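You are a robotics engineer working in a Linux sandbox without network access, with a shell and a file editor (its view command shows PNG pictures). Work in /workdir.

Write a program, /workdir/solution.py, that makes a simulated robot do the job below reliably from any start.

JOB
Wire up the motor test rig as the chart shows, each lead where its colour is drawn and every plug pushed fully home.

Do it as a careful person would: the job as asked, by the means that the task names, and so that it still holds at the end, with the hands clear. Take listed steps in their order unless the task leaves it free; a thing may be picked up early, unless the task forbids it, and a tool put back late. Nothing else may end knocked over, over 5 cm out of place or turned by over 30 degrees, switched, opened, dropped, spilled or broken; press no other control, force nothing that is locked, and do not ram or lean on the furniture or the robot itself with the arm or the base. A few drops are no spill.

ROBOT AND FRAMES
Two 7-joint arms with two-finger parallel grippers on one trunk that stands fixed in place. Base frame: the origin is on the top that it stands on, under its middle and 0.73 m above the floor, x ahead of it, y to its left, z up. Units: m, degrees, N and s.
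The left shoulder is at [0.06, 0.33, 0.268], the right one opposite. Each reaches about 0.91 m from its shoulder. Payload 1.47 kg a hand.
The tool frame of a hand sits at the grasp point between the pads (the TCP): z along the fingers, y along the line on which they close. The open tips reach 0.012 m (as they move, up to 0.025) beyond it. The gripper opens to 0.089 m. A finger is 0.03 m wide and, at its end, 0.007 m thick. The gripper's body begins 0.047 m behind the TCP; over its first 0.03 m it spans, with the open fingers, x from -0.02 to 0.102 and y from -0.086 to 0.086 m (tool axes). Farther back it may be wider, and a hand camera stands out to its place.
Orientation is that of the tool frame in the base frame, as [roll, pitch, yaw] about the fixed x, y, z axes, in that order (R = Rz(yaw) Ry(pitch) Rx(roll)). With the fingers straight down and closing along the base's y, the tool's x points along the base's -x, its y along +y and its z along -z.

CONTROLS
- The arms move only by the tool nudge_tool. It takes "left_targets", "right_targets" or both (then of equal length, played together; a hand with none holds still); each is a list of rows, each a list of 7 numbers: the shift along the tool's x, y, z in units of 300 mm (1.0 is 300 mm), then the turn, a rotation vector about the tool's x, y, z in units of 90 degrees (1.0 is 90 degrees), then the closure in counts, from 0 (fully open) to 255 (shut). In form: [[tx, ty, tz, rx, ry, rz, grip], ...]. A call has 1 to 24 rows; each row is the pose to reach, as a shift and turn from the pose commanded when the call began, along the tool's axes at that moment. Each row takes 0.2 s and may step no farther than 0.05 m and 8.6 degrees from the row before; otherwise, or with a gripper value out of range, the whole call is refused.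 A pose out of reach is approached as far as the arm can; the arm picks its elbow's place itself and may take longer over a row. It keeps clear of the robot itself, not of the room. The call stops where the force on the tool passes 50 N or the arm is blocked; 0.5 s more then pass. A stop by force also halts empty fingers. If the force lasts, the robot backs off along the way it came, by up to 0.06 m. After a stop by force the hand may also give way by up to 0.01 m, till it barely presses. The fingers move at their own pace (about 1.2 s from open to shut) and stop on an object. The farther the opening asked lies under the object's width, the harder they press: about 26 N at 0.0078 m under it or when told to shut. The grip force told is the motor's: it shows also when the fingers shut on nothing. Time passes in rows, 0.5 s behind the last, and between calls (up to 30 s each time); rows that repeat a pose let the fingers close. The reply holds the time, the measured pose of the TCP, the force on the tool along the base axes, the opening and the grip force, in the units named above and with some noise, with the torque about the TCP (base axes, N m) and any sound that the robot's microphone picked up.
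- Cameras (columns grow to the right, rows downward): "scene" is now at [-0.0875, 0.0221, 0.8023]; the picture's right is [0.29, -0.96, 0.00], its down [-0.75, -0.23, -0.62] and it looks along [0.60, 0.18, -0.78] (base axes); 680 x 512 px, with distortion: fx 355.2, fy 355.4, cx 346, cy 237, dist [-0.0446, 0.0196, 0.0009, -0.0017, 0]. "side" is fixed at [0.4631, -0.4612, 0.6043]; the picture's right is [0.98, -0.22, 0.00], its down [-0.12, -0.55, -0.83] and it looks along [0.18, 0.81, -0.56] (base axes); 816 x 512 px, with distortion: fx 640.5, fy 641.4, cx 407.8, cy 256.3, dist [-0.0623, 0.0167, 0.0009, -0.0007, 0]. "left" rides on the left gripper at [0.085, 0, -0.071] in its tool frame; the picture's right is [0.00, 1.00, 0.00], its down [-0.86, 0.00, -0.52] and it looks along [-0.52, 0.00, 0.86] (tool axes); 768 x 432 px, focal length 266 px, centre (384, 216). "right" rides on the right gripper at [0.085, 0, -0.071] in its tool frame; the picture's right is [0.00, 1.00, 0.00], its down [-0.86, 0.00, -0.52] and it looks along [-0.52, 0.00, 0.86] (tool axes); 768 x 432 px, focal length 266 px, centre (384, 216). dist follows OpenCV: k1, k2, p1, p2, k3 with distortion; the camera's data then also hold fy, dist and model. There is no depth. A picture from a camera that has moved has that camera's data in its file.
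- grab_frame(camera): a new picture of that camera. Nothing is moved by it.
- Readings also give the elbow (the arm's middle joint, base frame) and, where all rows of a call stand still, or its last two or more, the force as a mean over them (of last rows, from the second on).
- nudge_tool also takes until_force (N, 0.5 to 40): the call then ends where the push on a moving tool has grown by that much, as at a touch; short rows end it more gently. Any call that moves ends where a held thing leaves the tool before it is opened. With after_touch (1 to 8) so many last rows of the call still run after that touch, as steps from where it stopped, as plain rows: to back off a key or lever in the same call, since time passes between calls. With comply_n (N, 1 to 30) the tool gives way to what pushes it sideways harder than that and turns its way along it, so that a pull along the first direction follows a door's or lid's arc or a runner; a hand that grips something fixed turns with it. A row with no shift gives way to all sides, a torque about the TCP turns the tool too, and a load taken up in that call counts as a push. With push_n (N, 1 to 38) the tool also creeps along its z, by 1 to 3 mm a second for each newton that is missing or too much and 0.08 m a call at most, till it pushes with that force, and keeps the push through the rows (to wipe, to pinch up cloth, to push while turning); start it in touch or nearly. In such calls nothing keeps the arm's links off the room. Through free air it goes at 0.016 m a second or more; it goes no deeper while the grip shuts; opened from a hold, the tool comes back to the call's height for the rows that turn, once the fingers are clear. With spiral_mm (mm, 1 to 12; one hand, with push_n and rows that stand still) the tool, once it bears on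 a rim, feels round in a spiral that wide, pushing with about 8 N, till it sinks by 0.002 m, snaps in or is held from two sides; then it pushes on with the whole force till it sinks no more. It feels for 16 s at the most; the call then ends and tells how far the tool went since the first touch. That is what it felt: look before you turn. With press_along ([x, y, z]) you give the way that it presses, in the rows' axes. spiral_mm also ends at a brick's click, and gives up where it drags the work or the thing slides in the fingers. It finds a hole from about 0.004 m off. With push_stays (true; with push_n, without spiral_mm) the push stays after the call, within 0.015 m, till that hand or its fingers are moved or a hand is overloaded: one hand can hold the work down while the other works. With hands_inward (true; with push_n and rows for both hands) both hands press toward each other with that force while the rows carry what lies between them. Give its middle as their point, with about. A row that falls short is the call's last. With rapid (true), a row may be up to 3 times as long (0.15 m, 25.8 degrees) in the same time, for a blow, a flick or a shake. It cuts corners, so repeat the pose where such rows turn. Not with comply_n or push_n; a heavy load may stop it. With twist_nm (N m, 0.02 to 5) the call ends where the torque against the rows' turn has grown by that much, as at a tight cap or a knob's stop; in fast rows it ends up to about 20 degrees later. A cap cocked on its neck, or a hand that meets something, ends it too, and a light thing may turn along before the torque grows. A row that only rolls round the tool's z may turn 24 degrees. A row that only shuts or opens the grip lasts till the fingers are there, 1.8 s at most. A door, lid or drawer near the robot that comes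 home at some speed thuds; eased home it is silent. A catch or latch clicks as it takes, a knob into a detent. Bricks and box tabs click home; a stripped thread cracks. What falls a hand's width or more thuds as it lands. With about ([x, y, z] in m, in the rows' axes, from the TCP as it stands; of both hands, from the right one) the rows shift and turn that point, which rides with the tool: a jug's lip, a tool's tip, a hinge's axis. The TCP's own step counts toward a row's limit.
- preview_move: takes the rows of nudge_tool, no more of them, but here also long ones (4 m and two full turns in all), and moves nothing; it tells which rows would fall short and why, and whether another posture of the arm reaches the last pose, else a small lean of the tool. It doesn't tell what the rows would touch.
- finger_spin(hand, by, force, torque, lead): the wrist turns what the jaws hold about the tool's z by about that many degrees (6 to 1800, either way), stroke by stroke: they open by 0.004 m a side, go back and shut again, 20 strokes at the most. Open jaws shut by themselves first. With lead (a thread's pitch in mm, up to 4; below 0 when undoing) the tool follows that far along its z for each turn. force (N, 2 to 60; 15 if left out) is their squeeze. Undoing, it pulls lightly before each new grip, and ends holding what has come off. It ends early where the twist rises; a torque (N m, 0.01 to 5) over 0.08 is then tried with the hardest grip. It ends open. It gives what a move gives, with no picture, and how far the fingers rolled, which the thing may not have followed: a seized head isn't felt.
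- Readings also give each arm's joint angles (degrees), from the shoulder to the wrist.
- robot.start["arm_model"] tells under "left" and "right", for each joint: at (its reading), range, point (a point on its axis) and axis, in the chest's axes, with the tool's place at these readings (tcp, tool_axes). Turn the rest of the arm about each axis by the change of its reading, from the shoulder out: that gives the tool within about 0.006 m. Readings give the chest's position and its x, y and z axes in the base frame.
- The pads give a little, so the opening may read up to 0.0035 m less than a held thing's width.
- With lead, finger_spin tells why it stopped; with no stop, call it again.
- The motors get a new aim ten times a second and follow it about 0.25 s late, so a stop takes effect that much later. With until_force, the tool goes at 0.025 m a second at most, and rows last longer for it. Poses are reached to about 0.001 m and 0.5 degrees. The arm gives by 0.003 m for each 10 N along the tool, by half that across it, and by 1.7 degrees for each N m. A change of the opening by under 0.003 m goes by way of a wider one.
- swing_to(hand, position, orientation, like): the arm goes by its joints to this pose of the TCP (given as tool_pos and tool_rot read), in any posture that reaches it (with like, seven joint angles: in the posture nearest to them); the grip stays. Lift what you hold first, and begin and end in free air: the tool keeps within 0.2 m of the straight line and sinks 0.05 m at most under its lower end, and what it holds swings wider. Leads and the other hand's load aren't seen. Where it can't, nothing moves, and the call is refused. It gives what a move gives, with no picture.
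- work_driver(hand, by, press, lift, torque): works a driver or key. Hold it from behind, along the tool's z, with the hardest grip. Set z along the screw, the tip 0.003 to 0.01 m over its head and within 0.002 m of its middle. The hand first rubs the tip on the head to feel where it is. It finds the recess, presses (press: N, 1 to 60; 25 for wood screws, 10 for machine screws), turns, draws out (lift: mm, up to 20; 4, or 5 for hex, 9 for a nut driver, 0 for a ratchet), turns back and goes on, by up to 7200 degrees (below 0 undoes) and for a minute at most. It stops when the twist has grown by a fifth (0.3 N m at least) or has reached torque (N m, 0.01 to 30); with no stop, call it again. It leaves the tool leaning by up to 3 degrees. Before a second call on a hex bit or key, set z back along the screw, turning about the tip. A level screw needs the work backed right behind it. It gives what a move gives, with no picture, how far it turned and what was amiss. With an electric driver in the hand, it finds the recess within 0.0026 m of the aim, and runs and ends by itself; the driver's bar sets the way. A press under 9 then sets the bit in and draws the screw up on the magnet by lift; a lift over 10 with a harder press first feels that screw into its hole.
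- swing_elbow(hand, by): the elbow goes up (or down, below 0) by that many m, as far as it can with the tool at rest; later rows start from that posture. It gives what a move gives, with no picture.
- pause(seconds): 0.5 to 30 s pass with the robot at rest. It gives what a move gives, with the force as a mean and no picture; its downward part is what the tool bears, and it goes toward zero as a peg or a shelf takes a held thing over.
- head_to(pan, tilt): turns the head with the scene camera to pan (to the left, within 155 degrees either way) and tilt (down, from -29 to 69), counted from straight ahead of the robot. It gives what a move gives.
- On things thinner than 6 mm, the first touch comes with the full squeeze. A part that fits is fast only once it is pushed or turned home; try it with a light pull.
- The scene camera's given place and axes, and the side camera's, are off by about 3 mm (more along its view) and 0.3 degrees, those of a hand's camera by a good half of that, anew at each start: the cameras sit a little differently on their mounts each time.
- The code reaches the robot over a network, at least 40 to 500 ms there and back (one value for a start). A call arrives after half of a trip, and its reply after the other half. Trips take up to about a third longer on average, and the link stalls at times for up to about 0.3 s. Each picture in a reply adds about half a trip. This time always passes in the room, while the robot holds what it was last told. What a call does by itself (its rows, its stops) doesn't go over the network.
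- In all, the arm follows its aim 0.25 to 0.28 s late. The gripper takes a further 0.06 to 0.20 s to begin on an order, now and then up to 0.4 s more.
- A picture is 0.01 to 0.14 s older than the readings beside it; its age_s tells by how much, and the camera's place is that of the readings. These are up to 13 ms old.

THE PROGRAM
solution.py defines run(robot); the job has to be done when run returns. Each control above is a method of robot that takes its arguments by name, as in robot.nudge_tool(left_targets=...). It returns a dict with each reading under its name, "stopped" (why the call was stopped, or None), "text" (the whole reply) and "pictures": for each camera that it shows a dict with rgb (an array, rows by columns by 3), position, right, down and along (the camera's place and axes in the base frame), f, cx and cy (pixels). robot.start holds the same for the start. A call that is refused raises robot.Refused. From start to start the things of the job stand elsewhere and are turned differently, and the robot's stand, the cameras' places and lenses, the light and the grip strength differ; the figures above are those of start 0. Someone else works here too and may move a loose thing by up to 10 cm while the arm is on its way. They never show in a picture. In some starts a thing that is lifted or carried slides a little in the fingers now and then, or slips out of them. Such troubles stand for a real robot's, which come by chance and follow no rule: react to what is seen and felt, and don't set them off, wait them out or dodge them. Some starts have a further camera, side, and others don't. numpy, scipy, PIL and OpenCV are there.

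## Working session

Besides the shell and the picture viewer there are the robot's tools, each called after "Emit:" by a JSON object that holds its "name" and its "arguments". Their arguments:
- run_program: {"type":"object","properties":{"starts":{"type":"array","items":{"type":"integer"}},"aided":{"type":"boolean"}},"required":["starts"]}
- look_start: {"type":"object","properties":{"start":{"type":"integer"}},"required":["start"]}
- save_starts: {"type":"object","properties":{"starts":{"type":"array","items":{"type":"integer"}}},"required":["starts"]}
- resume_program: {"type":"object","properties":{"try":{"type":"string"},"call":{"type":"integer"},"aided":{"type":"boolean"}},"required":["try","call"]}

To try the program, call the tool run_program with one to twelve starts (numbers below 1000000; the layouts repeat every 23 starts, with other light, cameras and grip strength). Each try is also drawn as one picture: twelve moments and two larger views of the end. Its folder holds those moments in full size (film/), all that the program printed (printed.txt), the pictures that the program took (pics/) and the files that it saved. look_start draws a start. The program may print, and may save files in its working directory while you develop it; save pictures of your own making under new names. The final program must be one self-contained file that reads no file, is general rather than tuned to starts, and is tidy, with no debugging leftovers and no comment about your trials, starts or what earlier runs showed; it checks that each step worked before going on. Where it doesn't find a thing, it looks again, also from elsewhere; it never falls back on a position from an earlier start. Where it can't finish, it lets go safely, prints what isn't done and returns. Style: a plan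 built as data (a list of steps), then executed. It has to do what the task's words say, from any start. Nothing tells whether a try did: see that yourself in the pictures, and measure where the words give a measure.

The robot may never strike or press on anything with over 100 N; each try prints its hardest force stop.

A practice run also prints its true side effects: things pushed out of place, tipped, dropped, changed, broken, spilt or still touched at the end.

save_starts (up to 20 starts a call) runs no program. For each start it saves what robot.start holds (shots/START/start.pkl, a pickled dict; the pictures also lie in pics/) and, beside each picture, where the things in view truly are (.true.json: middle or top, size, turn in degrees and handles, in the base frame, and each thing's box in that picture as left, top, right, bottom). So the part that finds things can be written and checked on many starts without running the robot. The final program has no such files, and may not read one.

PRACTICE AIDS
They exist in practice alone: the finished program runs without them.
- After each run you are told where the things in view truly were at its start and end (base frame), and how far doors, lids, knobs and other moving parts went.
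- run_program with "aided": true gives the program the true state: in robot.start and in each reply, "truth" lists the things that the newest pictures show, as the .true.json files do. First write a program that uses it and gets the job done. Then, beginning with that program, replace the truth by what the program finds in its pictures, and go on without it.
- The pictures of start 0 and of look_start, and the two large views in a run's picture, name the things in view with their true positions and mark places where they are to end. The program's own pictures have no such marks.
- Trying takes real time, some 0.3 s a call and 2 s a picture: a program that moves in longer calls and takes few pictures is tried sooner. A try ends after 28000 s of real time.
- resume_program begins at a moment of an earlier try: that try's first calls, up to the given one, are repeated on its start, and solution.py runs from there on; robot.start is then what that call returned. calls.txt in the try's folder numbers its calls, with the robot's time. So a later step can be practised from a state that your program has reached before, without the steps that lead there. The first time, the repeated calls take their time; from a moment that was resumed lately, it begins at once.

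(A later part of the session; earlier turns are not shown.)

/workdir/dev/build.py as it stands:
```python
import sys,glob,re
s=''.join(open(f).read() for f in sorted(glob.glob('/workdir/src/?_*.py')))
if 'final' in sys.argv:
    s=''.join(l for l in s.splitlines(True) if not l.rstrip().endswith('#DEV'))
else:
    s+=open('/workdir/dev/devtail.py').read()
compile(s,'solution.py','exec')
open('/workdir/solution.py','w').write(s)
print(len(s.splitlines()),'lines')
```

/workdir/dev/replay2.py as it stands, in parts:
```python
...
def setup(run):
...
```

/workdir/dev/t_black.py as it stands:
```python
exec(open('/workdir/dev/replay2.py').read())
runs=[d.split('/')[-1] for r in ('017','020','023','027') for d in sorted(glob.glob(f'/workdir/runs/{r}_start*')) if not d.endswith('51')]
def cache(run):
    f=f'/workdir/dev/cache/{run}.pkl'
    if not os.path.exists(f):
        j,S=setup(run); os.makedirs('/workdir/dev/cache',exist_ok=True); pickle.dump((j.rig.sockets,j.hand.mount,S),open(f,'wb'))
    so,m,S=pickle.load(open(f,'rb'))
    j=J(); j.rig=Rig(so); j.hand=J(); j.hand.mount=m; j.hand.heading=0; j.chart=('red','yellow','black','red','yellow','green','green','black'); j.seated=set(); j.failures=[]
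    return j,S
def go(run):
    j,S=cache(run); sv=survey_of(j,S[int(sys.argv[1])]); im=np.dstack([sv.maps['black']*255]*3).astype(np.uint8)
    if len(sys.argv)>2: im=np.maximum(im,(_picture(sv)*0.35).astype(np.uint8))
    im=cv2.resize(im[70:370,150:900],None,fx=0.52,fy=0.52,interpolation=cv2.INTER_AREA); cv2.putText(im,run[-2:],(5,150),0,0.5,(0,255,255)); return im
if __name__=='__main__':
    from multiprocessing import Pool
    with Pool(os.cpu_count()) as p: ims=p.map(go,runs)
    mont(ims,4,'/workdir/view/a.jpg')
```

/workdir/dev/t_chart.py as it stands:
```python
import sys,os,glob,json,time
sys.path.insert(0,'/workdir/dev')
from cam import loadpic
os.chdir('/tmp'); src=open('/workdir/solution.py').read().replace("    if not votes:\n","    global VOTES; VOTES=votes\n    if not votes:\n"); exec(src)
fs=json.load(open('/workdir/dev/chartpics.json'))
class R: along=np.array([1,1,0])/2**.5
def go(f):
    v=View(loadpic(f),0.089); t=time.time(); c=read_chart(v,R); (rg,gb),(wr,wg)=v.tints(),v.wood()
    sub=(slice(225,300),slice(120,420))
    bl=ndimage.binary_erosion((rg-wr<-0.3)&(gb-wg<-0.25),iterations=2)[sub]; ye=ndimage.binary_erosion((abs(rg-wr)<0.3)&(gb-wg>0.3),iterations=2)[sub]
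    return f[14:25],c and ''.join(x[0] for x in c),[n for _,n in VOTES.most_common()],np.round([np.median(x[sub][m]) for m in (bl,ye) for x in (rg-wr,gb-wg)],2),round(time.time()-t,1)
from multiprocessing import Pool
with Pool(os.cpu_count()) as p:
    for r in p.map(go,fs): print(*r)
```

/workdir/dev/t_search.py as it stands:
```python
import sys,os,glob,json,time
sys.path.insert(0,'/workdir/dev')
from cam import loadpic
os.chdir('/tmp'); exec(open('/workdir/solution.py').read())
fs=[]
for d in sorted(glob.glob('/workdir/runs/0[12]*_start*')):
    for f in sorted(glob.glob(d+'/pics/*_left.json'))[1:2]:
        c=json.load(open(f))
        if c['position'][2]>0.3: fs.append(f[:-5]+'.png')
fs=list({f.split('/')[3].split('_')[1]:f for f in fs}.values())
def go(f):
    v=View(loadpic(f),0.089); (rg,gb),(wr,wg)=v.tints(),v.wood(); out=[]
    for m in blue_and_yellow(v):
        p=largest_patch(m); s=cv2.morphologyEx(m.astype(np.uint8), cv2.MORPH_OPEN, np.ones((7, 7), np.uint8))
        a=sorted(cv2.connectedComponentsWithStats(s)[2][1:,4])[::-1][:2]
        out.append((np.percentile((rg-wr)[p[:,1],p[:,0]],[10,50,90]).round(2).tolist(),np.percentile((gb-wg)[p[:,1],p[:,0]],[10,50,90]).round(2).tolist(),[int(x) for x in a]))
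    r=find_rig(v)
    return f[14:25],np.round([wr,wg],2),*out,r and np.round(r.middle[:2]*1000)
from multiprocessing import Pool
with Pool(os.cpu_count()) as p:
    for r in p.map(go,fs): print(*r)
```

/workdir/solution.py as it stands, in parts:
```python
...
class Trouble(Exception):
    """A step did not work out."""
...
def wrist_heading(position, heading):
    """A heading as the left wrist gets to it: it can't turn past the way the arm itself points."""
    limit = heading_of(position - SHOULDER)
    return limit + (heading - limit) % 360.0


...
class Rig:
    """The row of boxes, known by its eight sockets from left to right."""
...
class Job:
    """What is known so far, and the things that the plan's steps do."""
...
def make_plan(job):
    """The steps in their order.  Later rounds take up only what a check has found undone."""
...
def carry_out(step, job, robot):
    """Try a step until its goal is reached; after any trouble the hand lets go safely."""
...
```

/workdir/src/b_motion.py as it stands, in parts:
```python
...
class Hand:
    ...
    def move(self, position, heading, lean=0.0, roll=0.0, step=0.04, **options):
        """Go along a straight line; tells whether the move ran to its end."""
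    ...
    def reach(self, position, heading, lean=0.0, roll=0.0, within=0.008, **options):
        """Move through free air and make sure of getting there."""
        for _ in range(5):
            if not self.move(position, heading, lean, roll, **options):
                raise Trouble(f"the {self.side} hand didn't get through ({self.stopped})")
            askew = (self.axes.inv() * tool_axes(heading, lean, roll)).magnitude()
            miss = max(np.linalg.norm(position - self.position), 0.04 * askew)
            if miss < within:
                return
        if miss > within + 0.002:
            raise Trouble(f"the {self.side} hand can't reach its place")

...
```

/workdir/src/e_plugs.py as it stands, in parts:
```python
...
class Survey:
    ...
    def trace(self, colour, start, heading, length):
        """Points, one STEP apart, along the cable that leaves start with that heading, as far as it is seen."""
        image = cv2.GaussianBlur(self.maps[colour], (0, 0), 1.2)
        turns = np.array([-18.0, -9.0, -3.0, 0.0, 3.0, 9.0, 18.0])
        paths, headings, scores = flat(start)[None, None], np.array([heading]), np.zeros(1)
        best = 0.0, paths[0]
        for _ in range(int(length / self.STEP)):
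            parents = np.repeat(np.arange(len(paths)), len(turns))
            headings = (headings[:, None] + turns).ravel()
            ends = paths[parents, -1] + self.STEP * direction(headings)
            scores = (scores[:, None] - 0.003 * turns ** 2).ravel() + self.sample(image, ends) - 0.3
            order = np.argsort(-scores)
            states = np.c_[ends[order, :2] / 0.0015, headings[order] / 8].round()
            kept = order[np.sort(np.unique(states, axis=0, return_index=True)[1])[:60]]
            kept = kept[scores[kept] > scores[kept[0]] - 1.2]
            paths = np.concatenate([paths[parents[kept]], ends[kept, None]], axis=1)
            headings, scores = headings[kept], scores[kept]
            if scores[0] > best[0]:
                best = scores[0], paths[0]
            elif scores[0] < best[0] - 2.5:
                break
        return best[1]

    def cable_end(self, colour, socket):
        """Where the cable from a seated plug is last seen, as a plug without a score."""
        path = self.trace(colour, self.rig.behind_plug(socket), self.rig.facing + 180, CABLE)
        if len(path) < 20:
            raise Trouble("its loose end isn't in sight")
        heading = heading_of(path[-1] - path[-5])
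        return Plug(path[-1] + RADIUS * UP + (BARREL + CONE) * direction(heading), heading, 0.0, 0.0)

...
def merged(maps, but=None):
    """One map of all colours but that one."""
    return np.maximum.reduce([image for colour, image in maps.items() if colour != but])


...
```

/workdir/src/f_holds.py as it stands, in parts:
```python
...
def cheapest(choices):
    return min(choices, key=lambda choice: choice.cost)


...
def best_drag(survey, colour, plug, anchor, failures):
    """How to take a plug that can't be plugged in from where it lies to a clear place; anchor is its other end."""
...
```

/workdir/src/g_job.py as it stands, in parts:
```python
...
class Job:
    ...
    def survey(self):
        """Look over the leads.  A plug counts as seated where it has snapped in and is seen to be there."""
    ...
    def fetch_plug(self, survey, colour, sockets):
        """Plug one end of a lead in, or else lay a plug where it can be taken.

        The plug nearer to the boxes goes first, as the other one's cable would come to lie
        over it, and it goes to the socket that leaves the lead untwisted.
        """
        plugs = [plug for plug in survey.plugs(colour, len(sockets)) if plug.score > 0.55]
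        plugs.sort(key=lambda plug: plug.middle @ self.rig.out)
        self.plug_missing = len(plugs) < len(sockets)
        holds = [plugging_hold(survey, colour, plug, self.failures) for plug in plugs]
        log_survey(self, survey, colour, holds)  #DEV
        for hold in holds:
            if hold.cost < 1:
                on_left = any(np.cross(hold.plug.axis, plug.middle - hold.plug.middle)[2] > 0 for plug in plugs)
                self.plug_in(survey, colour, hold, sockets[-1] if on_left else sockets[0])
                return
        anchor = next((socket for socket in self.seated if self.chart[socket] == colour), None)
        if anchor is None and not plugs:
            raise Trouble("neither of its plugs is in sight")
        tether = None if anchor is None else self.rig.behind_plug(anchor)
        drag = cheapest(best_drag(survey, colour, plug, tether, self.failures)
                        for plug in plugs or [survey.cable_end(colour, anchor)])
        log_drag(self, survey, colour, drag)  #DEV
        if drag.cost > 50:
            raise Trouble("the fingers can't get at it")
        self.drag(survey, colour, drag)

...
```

View /workdir/view/a.jpg

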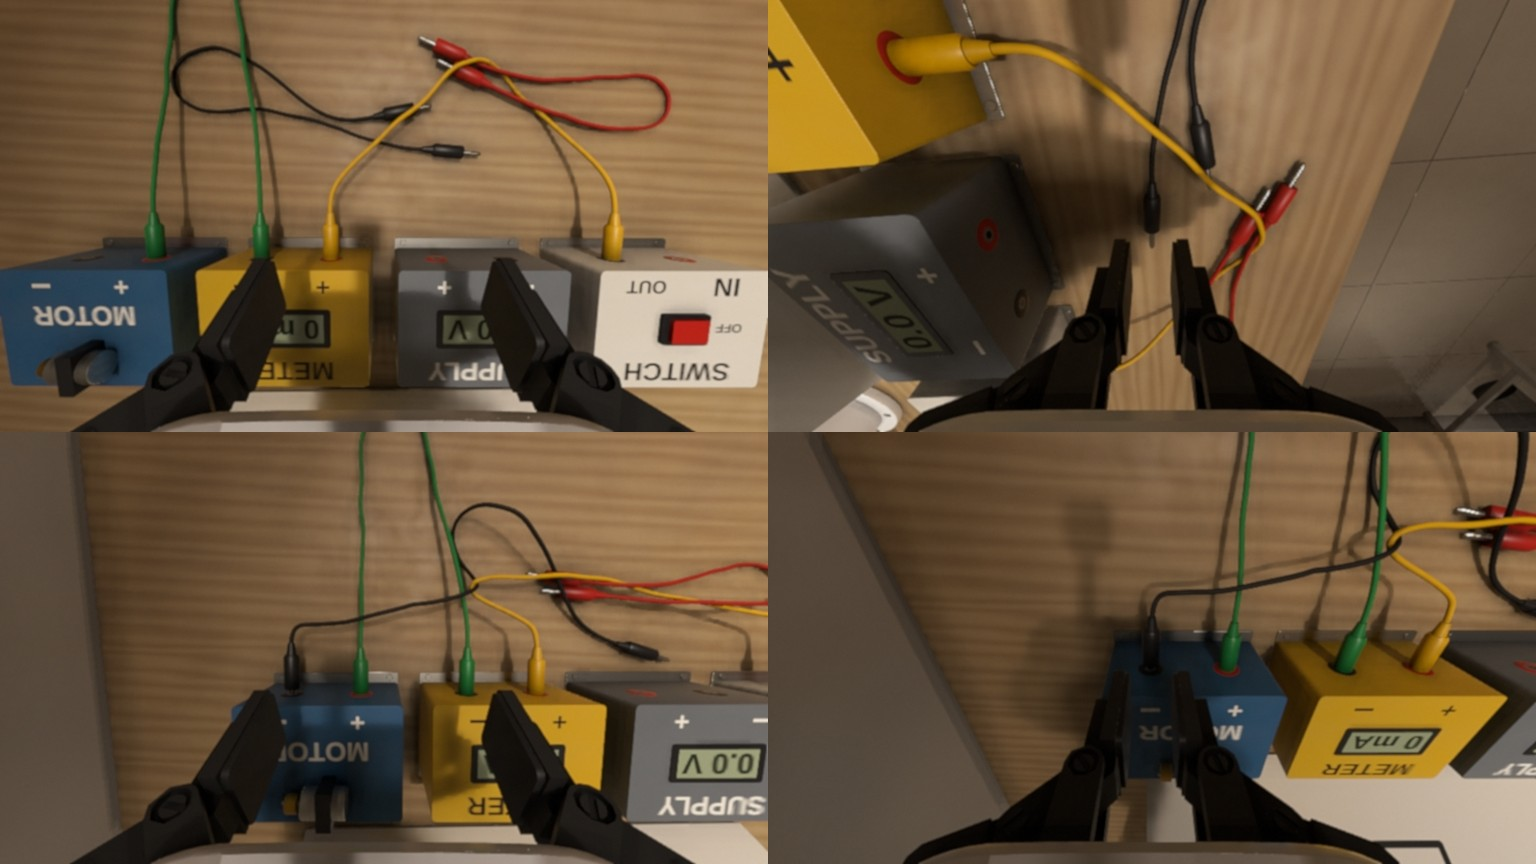

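```bash
cd /workdir && python3 - <<'E'
p='src/e_plugs.py'; s=open(p).read()
s=s.replace('''        image = cv2.GaussianBlur(self.maps[colour], (0, 0), 1.2)
''','''        covers = cv2.dilate(merged(self.maps, colour), np.ones((5, 5), np.uint8))
        image = np.maximum(cv2.GaussianBlur(self.maps[colour], (0, 0), 1.2), 0.2 * covers)
''')
s=s.replace('''as far as it is seen."""
        covers''','''as far as it is seen.

        The cable may pass under other leads on its way.
        """
        covers''')
open(p,'w').write(s)
p='src/g_job.py'; s=open(p).read()
s=s.replace('''        drag = cheapest(best_drag(survey, colour, plug, tether, self.failures)
                        for plug in plugs or [survey.cable_end(colour, anchor)])
''','''        drags = [best_drag(survey, colour, plug, tether, self.failures) for plug in plugs]
        if anchor is not None and all(drag.cost > 50 for drag in drags):
            drags = [best_drag(survey, colour, survey.cable_end(colour, anchor), tether, self.failures)]
        drag = cheapest(drags)
''')
open(p,'w').write(s)
E
cat dev/x_body.py; python3 - <<'E'
import glob
fs=sorted(int(f.split('/')[-1].split('_')[0]) for f in glob.glob('/workdir/runs/027_start46/pics/*_left.png'))[1:]
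g=[int(l.split()[0]) for l in open('/workdir/runs/027_start46/calls.txt') if 'grab' in l]
print(len(fs),len(g),[(a,b) for a,b in zip(fs,g) if a in (327,403,416)])
E
```

```text
import sys
head=''.join(open(f).read() for f in sorted(__import__('glob').glob('/workdir/src/?_*.py')))
tail=open('/workdir/dev/devtail.py').read()
open('/workdir/solution.py','w').write(head+tail+open(sys.argv[1]).read())
228 228 [(327, 284), (403, 356), (416, 369)]
```

```bash
cd /workdir && cat > dev/x_resume.py <<'E'
"""x_resume.py RUN snapped,list : dev build that starts wiring from a resumed moment"""
import sys,os,subprocess
run,sn=sys.argv[1:3]
subprocess.run('python3 /workdir/dev/build.py',shell=True)
exec(open('/workdir/dev/replay2.py').read())
j,S=setup(run)
open('/tmp/body.py','w').write(f'''

def run(robot):
    job = Job(robot)
    job.hand.heading = wrist_heading(job.hand.position, job.hand.heading)
    job.rig, job.hand.mount, job.chart = Rig({j.rig.sockets.tolist()}), np.array({j.hand.mount.tolist()}), {j.chart}
    job.snapped = set([{sn}]); job.seated = set(job.snapped)
    print([carry_out(step, job, robot) for step in make_plan(job)[3:]])
''')
subprocess.run('python3 /workdir/dev/x_body.py /tmp/body.py',shell=True)
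E
python3 dev/x_resume.py 027_start46 1,4,5,6,7; tail -8 solution.py | cut -c1-150
```

```text
1325 lines
    log("DRAG", np.round(job.rig.local(h.point)[:2] * 1000), f"h{h.heading:.0f} b{h.behind*1000:.0f} R{h.roll} c{h.cost:.1f} to", np.round(job.rig.loc
    im = _STATE["im"]
    _box(im, survey, h.point, h.heading, h.gap / 2 + 0.007, (255, 0, 255))
    _box(im, survey, drag.point, drag.heading, h.gap / 2 + 0.007, (255, 255, 0))
    R = Rotation.from_euler("z", drag.heading - h.heading, degrees=True)
    ends = drag.point + R.apply(h.plug.front - h.point + np.outer([0, -BARREL], h.plug.axis))
    cv2.polylines(im, [survey.cells(ends).round().astype(np.int32)], False, (255, 255, 0), 3)
    cv2.imwrite(f"map_{_STATE['n']:03d}.png", im)Traceback (most recent call last):
  File "/workdir/dev/x_resume.py", line 6, in <module>
    j,S=setup(run)
        ~~~~~^^^^^
  File "<string>", line 9, in setup
TypeError: can only concatenate str (not "function") to str
```

Emit:
{"name": "resume_program", "arguments": {"try": "027_start46", "call": 356}}

```text
start 46: the program ran to its end; ended at 670 s after 10 calls; force stops 0; side effects: rig chart is still touched; picture: runs/028_start46/film.png
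truly, at the start (base frame, m): red test lead middle [0.423, 0.081, 0.005]; red test plug middle [0.536, 0.098, 0.006], turned 176.0 degrees; red test plug middle [0.525, 0.139, 0.006], turned -154.0 degrees; yellow test lead middle [0.427, 0.08, 0.004]; yellow test plug middle [0.483, 0.181, 0.006], turned 73.0 degrees; yellow test plug middle [0.444, 0.195, 0.006], turned -176.0 degrees; green test lead middle [0.719, 0.436, 0.002]; green test plug middle [0.619, 0.345, 0.006], turned 50.0 degrees; green test plug middle [0.596, 0.38, 0.006], turned 33.0 degrees; black test lead middle [0.638, 0.324, 0.002]; black test plug middle [0.561, 0.225, 0.006], turned 84.0 degrees; black test plug middle [0.524, 0.245, 0.006], turned 44.0 degrees; wiring chart middle [0.337, 0.504, 0.133], turned 46.0 degrees
truly, at the end (base frame, m): red test lead middle [0.465, 0.185, 0.018]; red test plug middle [0.556, 0.262, 0.009], turned -32.0 degrees; red test plug middle [0.537, 0.261, 0.008], turned -34.0 degrees; yellow test lead middle [0.517, 0.251, 0.028]; yellow test plug middle [0.521, 0.344, 0.042], turned -150.0 degrees; yellow test plug middle [0.366, 0.19, 0.042], turned -124.0 degrees; green test lead middle [0.685, 0.324, 0.018]; green test plug middle [0.559, 0.382, 0.042], turned 63.0 degrees; green test plug middle [0.617, 0.44, 0.042], turned 44.0 degrees; black test lead middle [0.605, 0.322, 0.025]; black test plug middle [0.45, 0.249, 0.006], turned 117.0 degrees; black test plug middle [0.655, 0.478, 0.042], turned 61.0 degrees; wiring chart middle [0.339, 0.499, 0.133], turned 44.0 degrees
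Trying to make room for the left hand: the left hand didn't get through (stopped in row 3 (left hand): the arm was blocked (upper arm on something outside); the commanded pose is now the measured one).
Trying to make room for the left hand: the left hand didn't get through (stopped in row 2 (left hand): the arm was blocked (upper arm on something outside); the commanded pose is now the measured one).
Trying to find the sockets: the left hand didn't get through (stopped in row 3 (left hand): the arm was blocked (upper arm on something outside); the commanded pose is now the measured one).
Trying to find the sockets: the left hand didn't get through (stopped in row 2 (left hand): the arm was blocked (upper arm on something outside); the commanded pose is now the measured one).
Trying to find the sockets: the left hand didn't get through (stopped in row 2 (left hand): the arm was blocked (upper arm on something outside); the commanded pose is now the measured one).
Trying to find the sockets: the left hand didn't get through (stopped in row 2 (left hand): the arm was blocked (upper arm on something outside); the commanded pose is now the measured one).
Trying to find the sockets: the left hand didn't get through (stopped in row 2 (left hand): the arm was blocked (upper arm on something outside); the commanded pose is now the measured one).
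No lead is wired.
Not done: make room for the left hand; find the sockets.
```

```bash
cd /workdir && python3 - <<'E'
p='src/b_motion.py'; s=open(p).read()
s=s.replace('''        """Move through free air and make sure of getting there."""
        for _ in range(5):
            if not self.move(position, heading, lean, roll, **options):
                raise Trouble(f"the {self.side} hand didn't get through ({self.stopped})")
''','''        """Move through free air and make sure of getting there; an arm that is blocked goes back."""
        start = self.aim, self.heading, self.lean, self.roll
        for _ in range(5):
            if not self.move(position, heading, lean, roll, **options):
                trouble = Trouble(f"the {self.side} hand didn't get through ({self.stopped})")
                if "blocked" in self.stopped:
                    self.move(*start, **options)
                raise trouble
''')
open(p,'w').write(s)
s=open('dev/x_resume.py').read().replace("run,sn=","RUN,sn=").replace("setup(run)","setup(RUN)")
open('dev/x_resume.py','w').write(s)
E
grep -n "def move" -A14 src/b_motion.py | tail -6; python3 dev/x_resume.py 027_start46 1,4,5,6,7 && tail -6 solution.py | cut -c1-150
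```

```text
80-            if self.stopped or count <= 20:
81-                return not self.stopped
82-        return False
83-
84-    def reach(self, position, heading, lean=0.0, roll=0.0, within=0.008, **options):
85-        """Move through free air and make sure of getting there; an arm that is blocked goes back."""
1329 lines
def run(robot):
    job = Job(robot)
    job.hand.heading = wrist_heading(job.hand.position, job.hand.heading)
    job.rig, job.hand.mount, job.chart = Rig([[0.3206577537857016, 0.1580526259148681, 0.0418386514283751], [0.3589983151161798, 0.19618513619968306, 
    job.snapped = set([1,4,5,6,7]); job.seated = set(job.snapped)
    print([carry_out(step, job, robot) for step in make_plan(job)[3:]])
```

```bash
cd /workdir && sed -i 's/if "blocked" in self.stopped:/if "blocked" in str(self.stopped):/' src/b_motion.py && python3 dev/x_resume.py 027_start46 1,4,5,6,7
```

```text
1329 lines
```

Emit:
{"name": "resume_program", "arguments": {"try": "027_start46", "call": 356}}

```text
start 46: the program ran to its end; ended at 1212 s after 304 calls; force stops 0; side effects: none; picture: runs/029_start46/film.png
truly, at the start (base frame, m): red test lead middle [0.423, 0.081, 0.005]; red test plug middle [0.536, 0.098, 0.006], turned 176.0 degrees; red test plug middle [0.525, 0.139, 0.006], turned -154.0 degrees; yellow test lead middle [0.427, 0.08, 0.004]; yellow test plug middle [0.483, 0.181, 0.006], turned 73.0 degrees; yellow test plug middle [0.444, 0.195, 0.006], turned -176.0 degrees; green test lead middle [0.719, 0.436, 0.002]; green test plug middle [0.619, 0.345, 0.006], turned 50.0 degrees; green test plug middle [0.596, 0.38, 0.006], turned 33.0 degrees; black test lead middle [0.638, 0.324, 0.002]; black test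 plug middle [0.561, 0.225, 0.006], turned 84.0 degrees; black test plug middle [0.524, 0.245, 0.006], turned 44.0 degrees; wiring chart middle [0.337, 0.504, 0.133], turned 46.0 degrees
truly, at the end (base frame, m): red test lead middle [0.466, 0.145, 0.024]; red test plug middle [0.462, 0.286, 0.042], turned 44.0 degrees; red test plug middle [0.328, 0.151, 0.042], turned -135.0 degrees; yellow test lead middle [0.52, 0.233, 0.024]; yellow test plug middle [0.521, 0.344, 0.042], turned -83.0 degrees; yellow test plug middle [0.366, 0.19, 0.042], turned -122.0 degrees; green test lead middle [0.681, 0.319, 0.019]; green test plug middle [0.559, 0.382, 0.042], turned 34.0 degrees; green test plug middle [0.617, 0.44, 0.042], turned 41.0 degrees; black test lead middle [0.577, 0.302, 0.031]; black test plug middle [0.424, 0.247, 0.042], turned 44.0 degrees; black test plug middle [0.655, 0.478, 0.042], turned 46.0 degrees; wiring chart middle [0.337, 0.504, 0.133], turned 46.0 degrees
Trying to wire the black lead: something lies under the fingers.
[True, True, True, True, True, True, True, True, True, True, True, True, True, True, True, True]
```

```bash
cd /workdir && python3 dev/build.py && cp -r src backup/src_030 && cat dev/brief.py | head -40
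```

```text
1329 lines
import sys,glob,re
for d in sorted(glob.glob(f'/workdir/runs/{sys.argv[1]}*')):
    print('==',d.split('/')[-1]); out=''
    J=[]
    for l in open(d+'/log.txt'):
        if (m:=re.search(r' J \[\s*(\S+?)\.\s',l)): J.append(int(m[1]))
        if 'leant' in l or 'passed its limit' in l or 'blocked' in l or 'thud' in l: out+=' | !!'+l.split()[0]+' '+re.search(r'the \w+ [\w ]*leant[^\]]*|passed its limit|blocked|thud',l)[0]
        if not l.startswith('['): continue
        m=re.match(r'\[(\d+)\] (.*)',l.strip()); n,t=m[1],m[2]
        if t.startswith(('rig','chart rybryggb')): continue
        t=re.sub(r'SURVEY (\w+) \[[^\]]*\]',r'SURVEY \1',t)
        t=re.sub(r'(\d\.\d{4})\d+',r'\1',t).replace('tilt 90 ','').replace(' [0.0, 0.011]','').replace('[0.0, 0.011]','').replace(',5.5 h',' h').replace(' r0.0','').replace(' r-0.0','').replace("'",'')
        t=re.sub(r' +',' ',t); t=re.sub(r'op 0.011\d?','',t)
        if '-v' not in sys.argv:
            if t.startswith(('refit','in hand','first push','gripped','drag seen','pushed')): continue
            t=re.sub(r'pushed \[.*\]',r'pushed',t)
        out+=(f'\n{n} ' if t.startswith('SURVEY') else ' | ')+t.replace('SURVEY ','')
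    if '-s' in sys.argv:
        out=' '.join(re.sub(r'^(\d+) (\w).*?(?= \||$)',r'\1\2',x).replace(' | SEATED ','=').replace(' | TROUBLE ',' !') for x in re.sub(r' \| DRAG \[.*?\] h-?\d+ (b\d+) .*?(?= \||\n|$)',r' | \1',out).strip().split('\n')).replace(' | ',':')
    print(out.strip()); print('J1 range',min(J),max(J))
```

Emit:
{"name": "run_program", "arguments": {"starts": [51,58,59,60,61,62,63,64,65,66,67,69]}}

```text
start 51: the program ran to its end; ended at 740 s after 486 calls; force stops 0; side effects: none; picture: runs/030_start51/film.png
truly, at the start (base frame, m): red test lead middle [0.502, 0.092, 0.002]; red test plug middle [0.59, 0.168, 0.006], turned -120.0 degrees; red test plug middle [0.558, 0.194, 0.006], turned -161.0 degrees; yellow test lead middle [0.373, 0.106, 0.002]; yellow test plug middle [0.481, 0.15, 0.006], turned -131.0 degrees; yellow test plug middle [0.458, 0.185, 0.006], turned -161.0 degrees; green test lead middle [0.709, 0.475, 0.002]; green test plug middle [0.635, 0.361, 0.006], turned 60.0 degrees; green test plug middle [0.604, 0.389, 0.006], turned 47.0 degrees; black test lead middle [0.779, 0.332, 0.002]; black test plug middle [0.673, 0.246, 0.006], turned 39.0 degrees; black test plug middle [0.652, 0.283, 0.006], turned 29.0 degrees; wiring chart middle [0.317, 0.485, 0.133], turned 44.0 degrees
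truly, at the end (base frame, m): red test lead middle [0.46, 0.143, 0.022]; red test plug middle [0.462, 0.286, 0.042], turned -123.0 degrees; red test plug middle [0.328, 0.151, 0.042], turned -86.0 degrees; yellow test lead middle [0.511, 0.198, 0.021]; yellow test plug middle [0.52, 0.344, 0.042], turned -129.0 degrees; yellow test plug middle [0.366, 0.189, 0.042], turned 44.0 degrees; green test lead middle [0.677, 0.315, 0.018]; green test plug middle [0.559, 0.382, 0.042], turned 48.0 degrees; green test plug middle [0.617, 0.44, 0.042], turned 42.0 degrees; black test lead middle [0.609, 0.292, 0.024]; black test plug middle [0.424, 0.247, 0.042], turned 44.0 degrees; black test plug middle [0.655, 0.478, 0.042], turned 167.0 degrees; wiring chart middle [0.317, 0.485, 0.133], turned 44.0 degrees
All eight plugs are home, as the chart shows.

start 58: the program ran to its end; ended at 41 s after 40 calls; force stops 0; side effects: rig chart is still touched; picture: runs/030_start58/film.png
truly, at the start (base frame, m): red test lead middle [0.504, 0.139, 0.002]; red test plug middle [0.613, 0.179, 0.006], turned -140.0 degrees; red test plug middle [0.591, 0.215, 0.006], turned 178.0 degrees; yellow test lead middle [0.391, 0.145, 0.002]; yellow test plug middle [0.498, 0.191, 0.006], turned -130.0 degrees; yellow test plug middle [0.475, 0.226, 0.006], turned -160.0 degrees; green test lead middle [0.657, 0.416, 0.002]; green test plug middle [0.593, 0.296, 0.006], turned 65.0 degrees; green test plug middle [0.559, 0.321, 0.006], turned 52.0 degrees; black test lead middle [0.763, 0.427, 0.002]; black test plug middle [0.676, 0.322, 0.006], turned 54.0 degrees; black test plug middle [0.648, 0.353, 0.006], turned 41.0 degrees; wiring chart middle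 [0.36, 0.514, 0.133], turned 40.0 degrees
truly, at the end (base frame, m): red test lead middle [0.504, 0.139, 0.002]; red test plug middle [0.613, 0.179, 0.006], turned -140.0 degrees; red test plug middle [0.591, 0.215, 0.006], turned 178.0 degrees; yellow test lead middle [0.391, 0.145, 0.002]; yellow test plug middle [0.498, 0.191, 0.006], turned -130.0 degrees; yellow test plug middle [0.475, 0.226, 0.006], turned -160.0 degrees; green test lead middle [0.657, 0.416, 0.002]; green test plug middle [0.593, 0.296, 0.006], turned 65.0 degrees; green test plug middle [0.559, 0.321, 0.006], turned 52.0 degrees; black test lead middle [0.763, 0.427, 0.002]; black test plug middle [0.676, 0.322, 0.006], turned 54.0 degrees; black test plug middle [0.648, 0.353, 0.006], turned 41.0 degrees; wiring chart middle [0.442, 0.43, 0.159], turned 45.0 degrees
Trying to make room for the left hand: the left hand didn't get through (stopped in row 4 (left hand): the arm was blocked (forearm on something outside); the commanded pose is now the measured one).
Trying to make room for the left hand: the left hand can't reach its place.
Trying to find the sockets: the left hand didn't get through (None).
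Trying to find the sockets: the left hand didn't get through (None).
Trying to find the sockets: the left hand didn't get through (None).
Trying to find the sockets: the left hand didn't get through (None).
Trying to find the sockets: the left hand can't reach its place.
No lead is wired.
Not done: make room for the left hand; find the sockets.

start 59: the program ran to its end; ended at 579 s after 382 calls; force stops 0; side effects: none; picture: runs/030_start59/film.png
truly, at the start (base frame, m): red test lead middle [0.54, 0.118, 0.003]; red test plug middle [0.631, 0.189, 0.006], turned -50.0 degrees; red test plug middle [0.601, 0.218, 0.006], turned -47.0 degrees; yellow test lead middle [0.502, 0.157, 0.003]; yellow test plug middle [0.566, 0.253, 0.006], turned 152.0 degrees; yellow test plug middle [0.532, 0.268, 0.006], turned 171.0 degrees; green test lead middle [0.7, 0.474, 0.002]; green test plug middle [0.637, 0.353, 0.006], turned 66.0 degrees; green test plug middle [0.604, 0.378, 0.006], turned 53.0 degrees; black test lead middle [0.754, 0.39, 0.002]; black test plug middle [0.698, 0.267, 0.006], turned 69.0 degrees; black test plug middle [0.663, 0.29, 0.006], turned 56.0 degrees; wiring chart middle [0.365, 0.499, 0.133], turned 46.0 degrees
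truly, at the end (base frame, m): red test lead middle [0.497, 0.18, 0.022]; red test plug middle [0.498, 0.321, 0.042], turned -129.0 degrees; red test plug middle [0.364, 0.187, 0.042], turned -135.0 degrees; yellow test lead middle [0.546, 0.233, 0.021]; yellow test plug middle [0.556, 0.379, 0.042], turned -136.0 degrees; yellow test plug middle [0.402, 0.225, 0.042], turned 38.0 degrees; green test lead middle [0.717, 0.357, 0.016]; green test plug middle [0.594, 0.417, 0.042], turned -167.0 degrees; green test plug middle [0.652, 0.475, 0.042], turned 45.0 degrees; black test lead middle [0.645, 0.328, 0.023]; black test plug middle [0.46, 0.283, 0.042], turned -159.0 degrees; black test plug middle [0.69, 0.513, 0.042], turned -149.0 degrees; wiring chart middle [0.365, 0.499, 0.133], turned 46.0 degrees
All eight plugs are home, as the chart shows.

start 60: the program ran to its end; ended at 893 s after 538 calls; force stops 0; side effects: none; picture: runs/030_start60/film.png
truly, at the start (base frame, m): red test lead middle [0.417, 0.113, 0.003]; red test plug middle [0.537, 0.123, 0.006], turned -155.0 degrees; red test plug middle [0.518, 0.159, 0.006], turned 11.0 degrees; yellow test lead middle [0.45, 0.198, 0.004]; yellow test plug middle [0.542, 0.267, 0.006], turned -49.0 degrees; yellow test plug middle [0.512, 0.297, 0.006], turned -51.0 degrees; green test lead middle [0.668, 0.337, 0.003]; green test plug middle [0.62, 0.211, 0.006], turned 60.0 degrees; green test plug middle [0.583, 0.232, 0.006], turned 90.0 degrees; black test lead middle [0.767, 0.433, 0.002]; black test plug middle [0.682, 0.327, 0.006], turned 62.0 degrees; black test plug middle [0.654, 0.358, 0.006], turned 60.0 degrees; wiring chart middle [0.329, 0.534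, 0.133], turned 61.0 degrees
truly, at the end (base frame, m): red test lead middle [0.479, 0.207, 0.035]; red test plug middle [0.498, 0.321, 0.042], turned -135.0 degrees; red test plug middle [0.363, 0.187, 0.042], turned -95.0 degrees; yellow test lead middle [0.541, 0.236, 0.022]; yellow test plug middle [0.556, 0.379, 0.042], turned -26.0 degrees; yellow test plug middle [0.402, 0.225, 0.042], turned -134.0 degrees; green test lead middle [0.665, 0.343, 0.016]; green test plug middle [0.594, 0.417, 0.042], turned -101.0 degrees; green test plug middle [0.652, 0.475, 0.042], turned 44.0 degrees; black test lead middle [0.644, 0.326, 0.023]; black test plug middle [0.46, 0.283, 0.042], turned -138.0 degrees; black test plug middle [0.69, 0.513, 0.042], turned -94.0 degrees; wiring chart middle [0.329, 0.534, 0.133], turned 61.0 degrees
Trying to wire the red lead: something lies under the fingers.
All eight plugs are home, as the chart shows.

start 61: the program ran to its end; ended at 776 s after 452 calls; force stops 0; side effects: none; picture: runs/030_start61/film.png
truly, at the start (base frame, m): red test lead middle [0.399, 0.06, 0.002]; red test plug middle [0.506, 0.106, 0.006], turned -137.0 degrees; red test plug middle [0.482, 0.141, 0.006], turned -178.0 degrees; yellow test lead middle [0.396, 0.177, 0.002]; yellow test plug middle [0.501, 0.219, 0.006], turned -142.0 degrees; yellow test plug middle [0.483, 0.257, 0.006], turned -160.0 degrees; green test lead middle [0.661, 0.348, 0.002]; green test plug middle [0.625, 0.26, 0.006], turned -64.0 degrees; green test plug middle [0.558, 0.23, 0.006], turned 56.0 degrees; black test lead middle [0.751, 0.383, 0.003]; black test plug middle [0.677, 0.269, 0.006], turned -3.0 degrees; black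 test plug middle [0.64, 0.304, 0.006], turned 156.0 degrees; wiring chart middle [0.337, 0.514, 0.133], turned 36.0 degrees
truly, at the end (base frame, m): red test lead middle [0.502, 0.18, 0.022]; red test plug middle [0.498, 0.321, 0.042], turned -156.0 degrees; red test plug middle [0.363, 0.187, 0.042], turned 41.0 degrees; yellow test lead middle [0.549, 0.236, 0.022]; yellow test plug middle [0.556, 0.379, 0.042], turned -137.0 degrees; yellow test plug middle [0.402, 0.225, 0.042], turned -151.0 degrees; green test lead middle [0.711, 0.405, 0.017]; green test plug middle [0.594, 0.417, 0.042], turned 176.0 degrees; green test plug middle [0.652, 0.475, 0.042], turned -136.0 degrees; black test lead middle [0.653, 0.339, 0.024]; black test plug middle [0.46, 0.283, 0.042], turned 58.0 degrees; black test plug middle [0.69, 0.513, 0.042], turned -135.0 degrees; wiring chart middle [0.337, 0.514, 0.133], turned 36.0 degrees
Trying to wire the red lead: the plug didn't snap home.
All eight plugs are home, as the chart shows.

start 62: the program ran to its end; ended at 902 s after 482 calls; force stops 0; side effects: none; picture: runs/030_start62/film.png
truly, at the start (base frame, m): red test lead middle [0.563, 0.101, 0.002]; red test plug middle [0.633, 0.194, 0.006], turned -86.0 degrees; red test plug middle [0.595, 0.213, 0.006], turned -142.0 degrees; yellow test lead middle [0.498, 0.169, 0.002]; yellow test plug middle [0.573, 0.257, 0.006], turned -103.0 degrees; yellow test plug middle [0.536, 0.278, 0.006], turned -134.0 degrees; green test lead middle [0.708, 0.486, 0.003]; green test plug middle [0.642, 0.37, 0.006], turned 54.0 degrees; green test plug middle [0.608, 0.395, 0.006], turned 55.0 degrees; black test lead middle [0.77,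 0.395, 0.002]; black test plug middle [0.719, 0.269, 0.006], turned 71.0 degrees; black test plug middle [0.683, 0.291, 0.006], turned 58.0 degrees; wiring chart middle [0.301, 0.512, 0.133], turned 43.0 degrees
truly, at the end (base frame, m): red test lead middle [0.5, 0.183, 0.021]; red test plug middle [0.498, 0.321, 0.042], turned -133.0 degrees; red test plug middle [0.363, 0.187, 0.042], turned -129.0 degrees; yellow test lead middle [0.547, 0.233, 0.021]; yellow test plug middle [0.556, 0.379, 0.042], turned -131.0 degrees; yellow test plug middle [0.402, 0.225, 0.042], turned -124.0 degrees; green test lead middle [0.716, 0.357, 0.016]; green test plug middle [0.594, 0.417, 0.042], turned 16.0 degrees; green test plug middle [0.652, 0.475, 0.042], turned -126.0 degrees; black test lead middle [0.645, 0.329, 0.024]; black test plug middle [0.46, 0.283, 0.042], turned -122.0 degrees; black test plug middle [0.69, 0.513, 0.042], turned -105.0 degrees; wiring chart middle [0.301, 0.512, 0.133], turned 43.0 degrees
Trying to make room for the left hand: the left hand didn't get through (stopped in row 3 (left hand): the arm was blocked (forearm on something outside); the commanded pose is now the measured one).
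Trying to make room for the left hand: the left hand didn't get through (stopped in row 3 (left hand): the arm was blocked (forearm on something outside); the commanded pose is now the measured one).
Not done: make room for the left hand.

start 63: the program ran to its end; ended at 752 s after 440 calls; force stops 0; side effects: none; picture: runs/030_start63/film.png
truly, at the start (base frame, m): red test lead middle [0.415, 0.105, 0.002]; red test plug middle [0.51, 0.172, 0.006], turned -133.0 degrees; red test plug middle [0.479, 0.201, 0.006], turned -176.0 degrees; yellow test lead middle [0.483, 0.174, 0.003]; yellow test plug middle [0.571, 0.247, 0.006], turned -96.0 degrees; yellow test plug middle [0.539, 0.274, 0.006], turned -131.0 degrees; green test lead middle [0.763, 0.418, 0.002]; green test plug middle [0.641, 0.358, 0.006], turned 30.0 degrees; green test plug middle [0.629, 0.398, 0.006], turned 17.0 degrees; black test lead middle [0.751, 0.312, 0.002]; black test plug middle [0.67, 0.203, 0.006], turned 57.0 degrees; black test plug middle [0.64, 0.233, 0.006], turned 44.0 degrees; wiring chart middle [0.403, 0.557, 0.133], turned 43.0 degrees
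truly, at the end (base frame, m): red test lead middle [0.508, 0.191, 0.024]; red test plug middle [0.498, 0.321, 0.042], turned 137.0 degrees; red test plug middle [0.364, 0.187, 0.042], turned -161.0 degrees; yellow test lead middle [0.536, 0.225, 0.023]; yellow test plug middle [0.556, 0.379, 0.042], turned 45.0 degrees; yellow test plug middle [0.402, 0.225, 0.042], turned -125.0 degrees; green test lead middle [0.711, 0.351, 0.016]; green test plug middle [0.594, 0.417, 0.042], turned -99.0 degrees; green test plug middle [0.652, 0.475, 0.042], turned 43.0 degrees; black test lead middle [0.646, 0.33, 0.023]; black test plug middle [0.46, 0.283, 0.042], turned -155.0 degrees; black test plug middle [0.69, 0.513, 0.042], turned -135.0 degrees; wiring chart middle [0.403, 0.557, 0.133], turned 43.0 degrees
All eight plugs are home, as the chart shows.

start 64: the program ran to its end; ended at 587 s after 361 calls; force stops 0; side effects: none; picture: runs/030_start64/film.png
truly, at the start (base frame, m): red test lead middle [0.471, 0.075, 0.002]; red test plug middle [0.562, 0.147, 0.006], turned -122.0 degrees; red test plug middle [0.531, 0.174, 0.006], turned -164.0 degrees; yellow test lead middle [0.425, 0.157, 0.002]; yellow test plug middle [0.522, 0.22, 0.006], turned -120.0 degrees; yellow test plug middle [0.493, 0.251, 0.006], turned -151.0 degrees; green test lead middle [0.646, 0.396, 0.002]; green test plug middle [0.575, 0.28, 0.006], turned 62.0 degrees; green test plug middle [0.543, 0.307, 0.006], turned 49.0 degrees; black test lead middle [0.743, 0.317, 0.002]; black test plug middle [0.636, 0.234, 0.006], turned 41.0 degrees; black test plug middle [0.615, 0.27, 0.006], turned 28.0 degrees; wiring chart middle [0.317, 0.507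, 0.133], turned 32.0 degrees
truly, at the end (base frame, m): red test lead middle [0.503, 0.182, 0.023]; red test plug middle [0.498, 0.321, 0.042], turned 180.0 degrees; red test plug middle [0.364, 0.187, 0.042], turned -140.0 degrees; yellow test lead middle [0.547, 0.234, 0.021]; yellow test plug middle [0.556, 0.379, 0.042], turned -110.0 degrees; yellow test plug middle [0.402, 0.225, 0.042], turned -134.0 degrees; green test lead middle [0.723, 0.385, 0.018]; green test plug middle [0.594, 0.417, 0.042], turned -144.0 degrees; green test plug middle [0.652, 0.475, 0.042], turned 38.0 degrees; black test lead middle [0.646, 0.329, 0.022]; black test plug middle [0.46, 0.283, 0.042], turned 176.0 degrees; black test plug middle [0.69, 0.513, 0.042], turned -137.0 degrees; wiring chart middle [0.317, 0.507, 0.133], turned 32.0 degrees
All eight plugs are home, as the chart shows.

start 65: the program ran to its end; ended at 543 s after 341 calls; force stops 0; side effects: none; picture: runs/030_start65/film.png
truly, at the start (base frame, m): red test lead middle [0.411, 0.094, 0.002]; red test plug middle [0.505, 0.162, 0.006], turned -124.0 degrees; red test plug middle [0.475, 0.191, 0.006], turned -166.0 degrees; yellow test lead middle [0.549, 0.132, 0.002]; yellow test plug middle [0.6, 0.236, 0.006], turned -89.0 degrees; yellow test plug middle [0.56, 0.247, 0.006], turned -120.0 degrees; green test lead middle [0.76, 0.432, 0.004]; green test plug middle [0.65, 0.355, 0.006], turned -152.0 degrees; green test plug middle [0.629, 0.391, 0.006], turned 147.0 degrees; black test lead middle [0.745, 0.42, 0.003]; black test plug middle [0.706, 0.29, 0.006], turned 146.0 degrees; black test plug middle [0.668, 0.307, 0.006], turned 144.0 degrees;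 wiring chart middle [0.358, 0.529, 0.133], turned 38.0 degrees
truly, at the end (base frame, m): red test lead middle [0.509, 0.193, 0.023]; red test plug middle [0.498, 0.321, 0.042], turned 37.0 degrees; red test plug middle [0.363, 0.187, 0.042], turned -145.0 degrees; yellow test lead middle [0.537, 0.226, 0.021]; yellow test plug middle [0.556, 0.379, 0.042], turned -121.0 degrees; yellow test plug middle [0.402, 0.225, 0.042], turned -53.0 degrees; green test lead middle [0.672, 0.366, 0.025]; green test plug middle [0.594, 0.417, 0.042], turned -128.0 degrees; green test plug middle [0.652, 0.475, 0.042], turned 43.0 degrees; black test lead middle [0.64, 0.337, 0.025]; black test plug middle [0.46, 0.283, 0.042], turned -142.0 degrees; black test plug middle [0.69, 0.513, 0.042], turned -143.0 degrees; wiring chart middle [0.358, 0.529, 0.133], turned 38.0 degrees
All eight plugs are home, as the chart shows.

start 66: the program ran to its end; ended at 613 s after 405 calls; force stops 0; side effects: none; picture: runs/030_start66/film.png
truly, at the start (base frame, m): red test lead middle [0.462, 0.089, 0.002]; red test plug middle [0.574, 0.122, 0.006], turned -144.0 degrees; red test plug middle [0.554, 0.16, 0.006], turned 175.0 degrees; yellow test lead middle [0.377, 0.116, 0.002]; yellow test plug middle [0.484, 0.16, 0.006], turned -131.0 degrees; yellow test plug middle [0.462, 0.195, 0.006], turned -162.0 degrees; green test lead middle [0.651, 0.328, 0.002]; green test plug middle [0.554, 0.229, 0.006], turned 42.0 degrees; green test plug middle [0.539, 0.268, 0.006], turned 6.0 degrees; black test lead middle [0.757, 0.381, 0.002]; black test plug middle [0.703, 0.256, 0.006], turned 70.0 degrees; black test plug middle [0.668, 0.278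, 0.006], turned 57.0 degrees; wiring chart middle [0.345, 0.515, 0.133], turned 38.0 degrees
truly, at the end (base frame, m): red test lead middle [0.463, 0.143, 0.023]; red test plug middle [0.462, 0.286, 0.042], turned -130.0 degrees; red test plug middle [0.328, 0.151, 0.042], turned -168.0 degrees; yellow test lead middle [0.51, 0.197, 0.021]; yellow test plug middle [0.52, 0.343, 0.042], turned 172.0 degrees; yellow test plug middle [0.366, 0.19, 0.042], turned 58.0 degrees; green test lead middle [0.693, 0.387, 0.018]; green test plug middle [0.559, 0.382, 0.042], turned -151.0 degrees; green test plug middle [0.617, 0.44, 0.042], turned -162.0 degrees; black test lead middle [0.611, 0.294, 0.023]; black test plug middle [0.424, 0.248, 0.042], turned 46.0 degrees; black test plug middle [0.655, 0.478, 0.042], turned 46.0 degrees; wiring chart middle [0.345, 0.515, 0.133], turned 38.0 degrees
All eight plugs are home, as the chart shows.

start 67: the program ran to its end; ended at 619 s after 384 calls; force stops 0; side effects: none; picture: runs/030_start67/film.png
truly, at the start (base frame, m): red test lead middle [0.481, 0.031, 0.002]; red test plug middle [0.57, 0.105, 0.006], turned -121.0 degrees; red test plug middle [0.538, 0.132, 0.006], turned -162.0 degrees; yellow test lead middle [0.357, 0.131, 0.002]; yellow test plug middle [0.466, 0.173, 0.006], turned -132.0 degrees; yellow test plug middle [0.444, 0.208, 0.006], turned -163.0 degrees; green test lead middle [0.679, 0.33, 0.002]; green test plug middle [0.612, 0.223, 0.006], turned -41.0 degrees; green test plug middle [0.569, 0.238, 0.006], turned 36.0 degrees; black test lead middle [0.79, 0.347, 0.003]; black test plug middle [0.674, 0.263, 0.006], turned -43.0 degrees; black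 test plug middle [0.661, 0.328, 0.006], turned -145.0 degrees; wiring chart middle [0.385, 0.552, 0.133], turned 48.0 degrees
truly, at the end (base frame, m): red test lead middle [0.503, 0.181, 0.023]; red test plug middle [0.498, 0.321, 0.042], turned 87.0 degrees; red test plug middle [0.364, 0.187, 0.042], turned 173.0 degrees; yellow test lead middle [0.547, 0.233, 0.021]; yellow test plug middle [0.556, 0.379, 0.042], turned 53.0 degrees; yellow test plug middle [0.402, 0.225, 0.042], turned -135.0 degrees; green test lead middle [0.715, 0.405, 0.019]; green test plug middle [0.594, 0.417, 0.042], turned -98.0 degrees; green test plug middle [0.652, 0.475, 0.042], turned -142.0 degrees; black test lead middle [0.651, 0.334, 0.022]; black test plug middle [0.46, 0.283, 0.042], turned -145.0 degrees; black test plug middle [0.69, 0.513, 0.042], turned -128.0 degrees; wiring chart middle [0.385, 0.552, 0.133], turned 48.0 degrees
All eight plugs are home, as the chart shows.

start 69: the program ran to its end; ended at 774 s after 508 calls; force stops 0; side effects: none; picture: runs/030_start69/film.png
truly, at the start (base frame, m): red test lead middle [0.423, 0.081, 0.005]; red test plug middle [0.536, 0.098, 0.006], turned 176.0 degrees; red test plug middle [0.525, 0.139, 0.006], turned -154.0 degrees; yellow test lead middle [0.427, 0.08, 0.004]; yellow test plug middle [0.483, 0.181, 0.006], turned 73.0 degrees; yellow test plug middle [0.444, 0.195, 0.006], turned -176.0 degrees; green test lead middle [0.719, 0.436, 0.002]; green test plug middle [0.619, 0.345, 0.006], turned 50.0 degrees; green test plug middle [0.596, 0.38, 0.006], turned 33.0 degrees; black test lead middle [0.638, 0.324, 0.002]; black test plug middle [0.561, 0.225, 0.006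], turned 84.0 degrees; black test plug middle [0.524, 0.245, 0.006], turned 44.0 degrees; wiring chart middle [0.337, 0.504, 0.133], turned 46.0 degrees
truly, at the end (base frame, m): red test lead middle [0.459, 0.157, 0.03]; red test plug middle [0.328, 0.151, 0.042], turned -135.0 degrees; red test plug middle [0.462, 0.285, 0.042], turned 48.0 degrees; yellow test lead middle [0.516, 0.228, 0.02]; yellow test plug middle [0.521, 0.344, 0.042], turned -101.0 degrees; yellow test plug middle [0.366, 0.189, 0.042], turned -101.0 degrees; green test lead middle [0.683, 0.321, 0.019]; green test plug middle [0.559, 0.382, 0.042], turned -130.0 degrees; green test plug middle [0.617, 0.44, 0.042], turned 44.0 degrees; black test lead middle [0.575, 0.307, 0.034]; black test plug middle [0.424, 0.248, 0.042], turned 45.0 degrees; black test plug middle [0.655, 0.478, 0.042], turned -144.0 degrees; wiring chart middle [0.337, 0.504, 0.133], turned 46.0 degrees
All eight plugs are home, as the chart shows.
```

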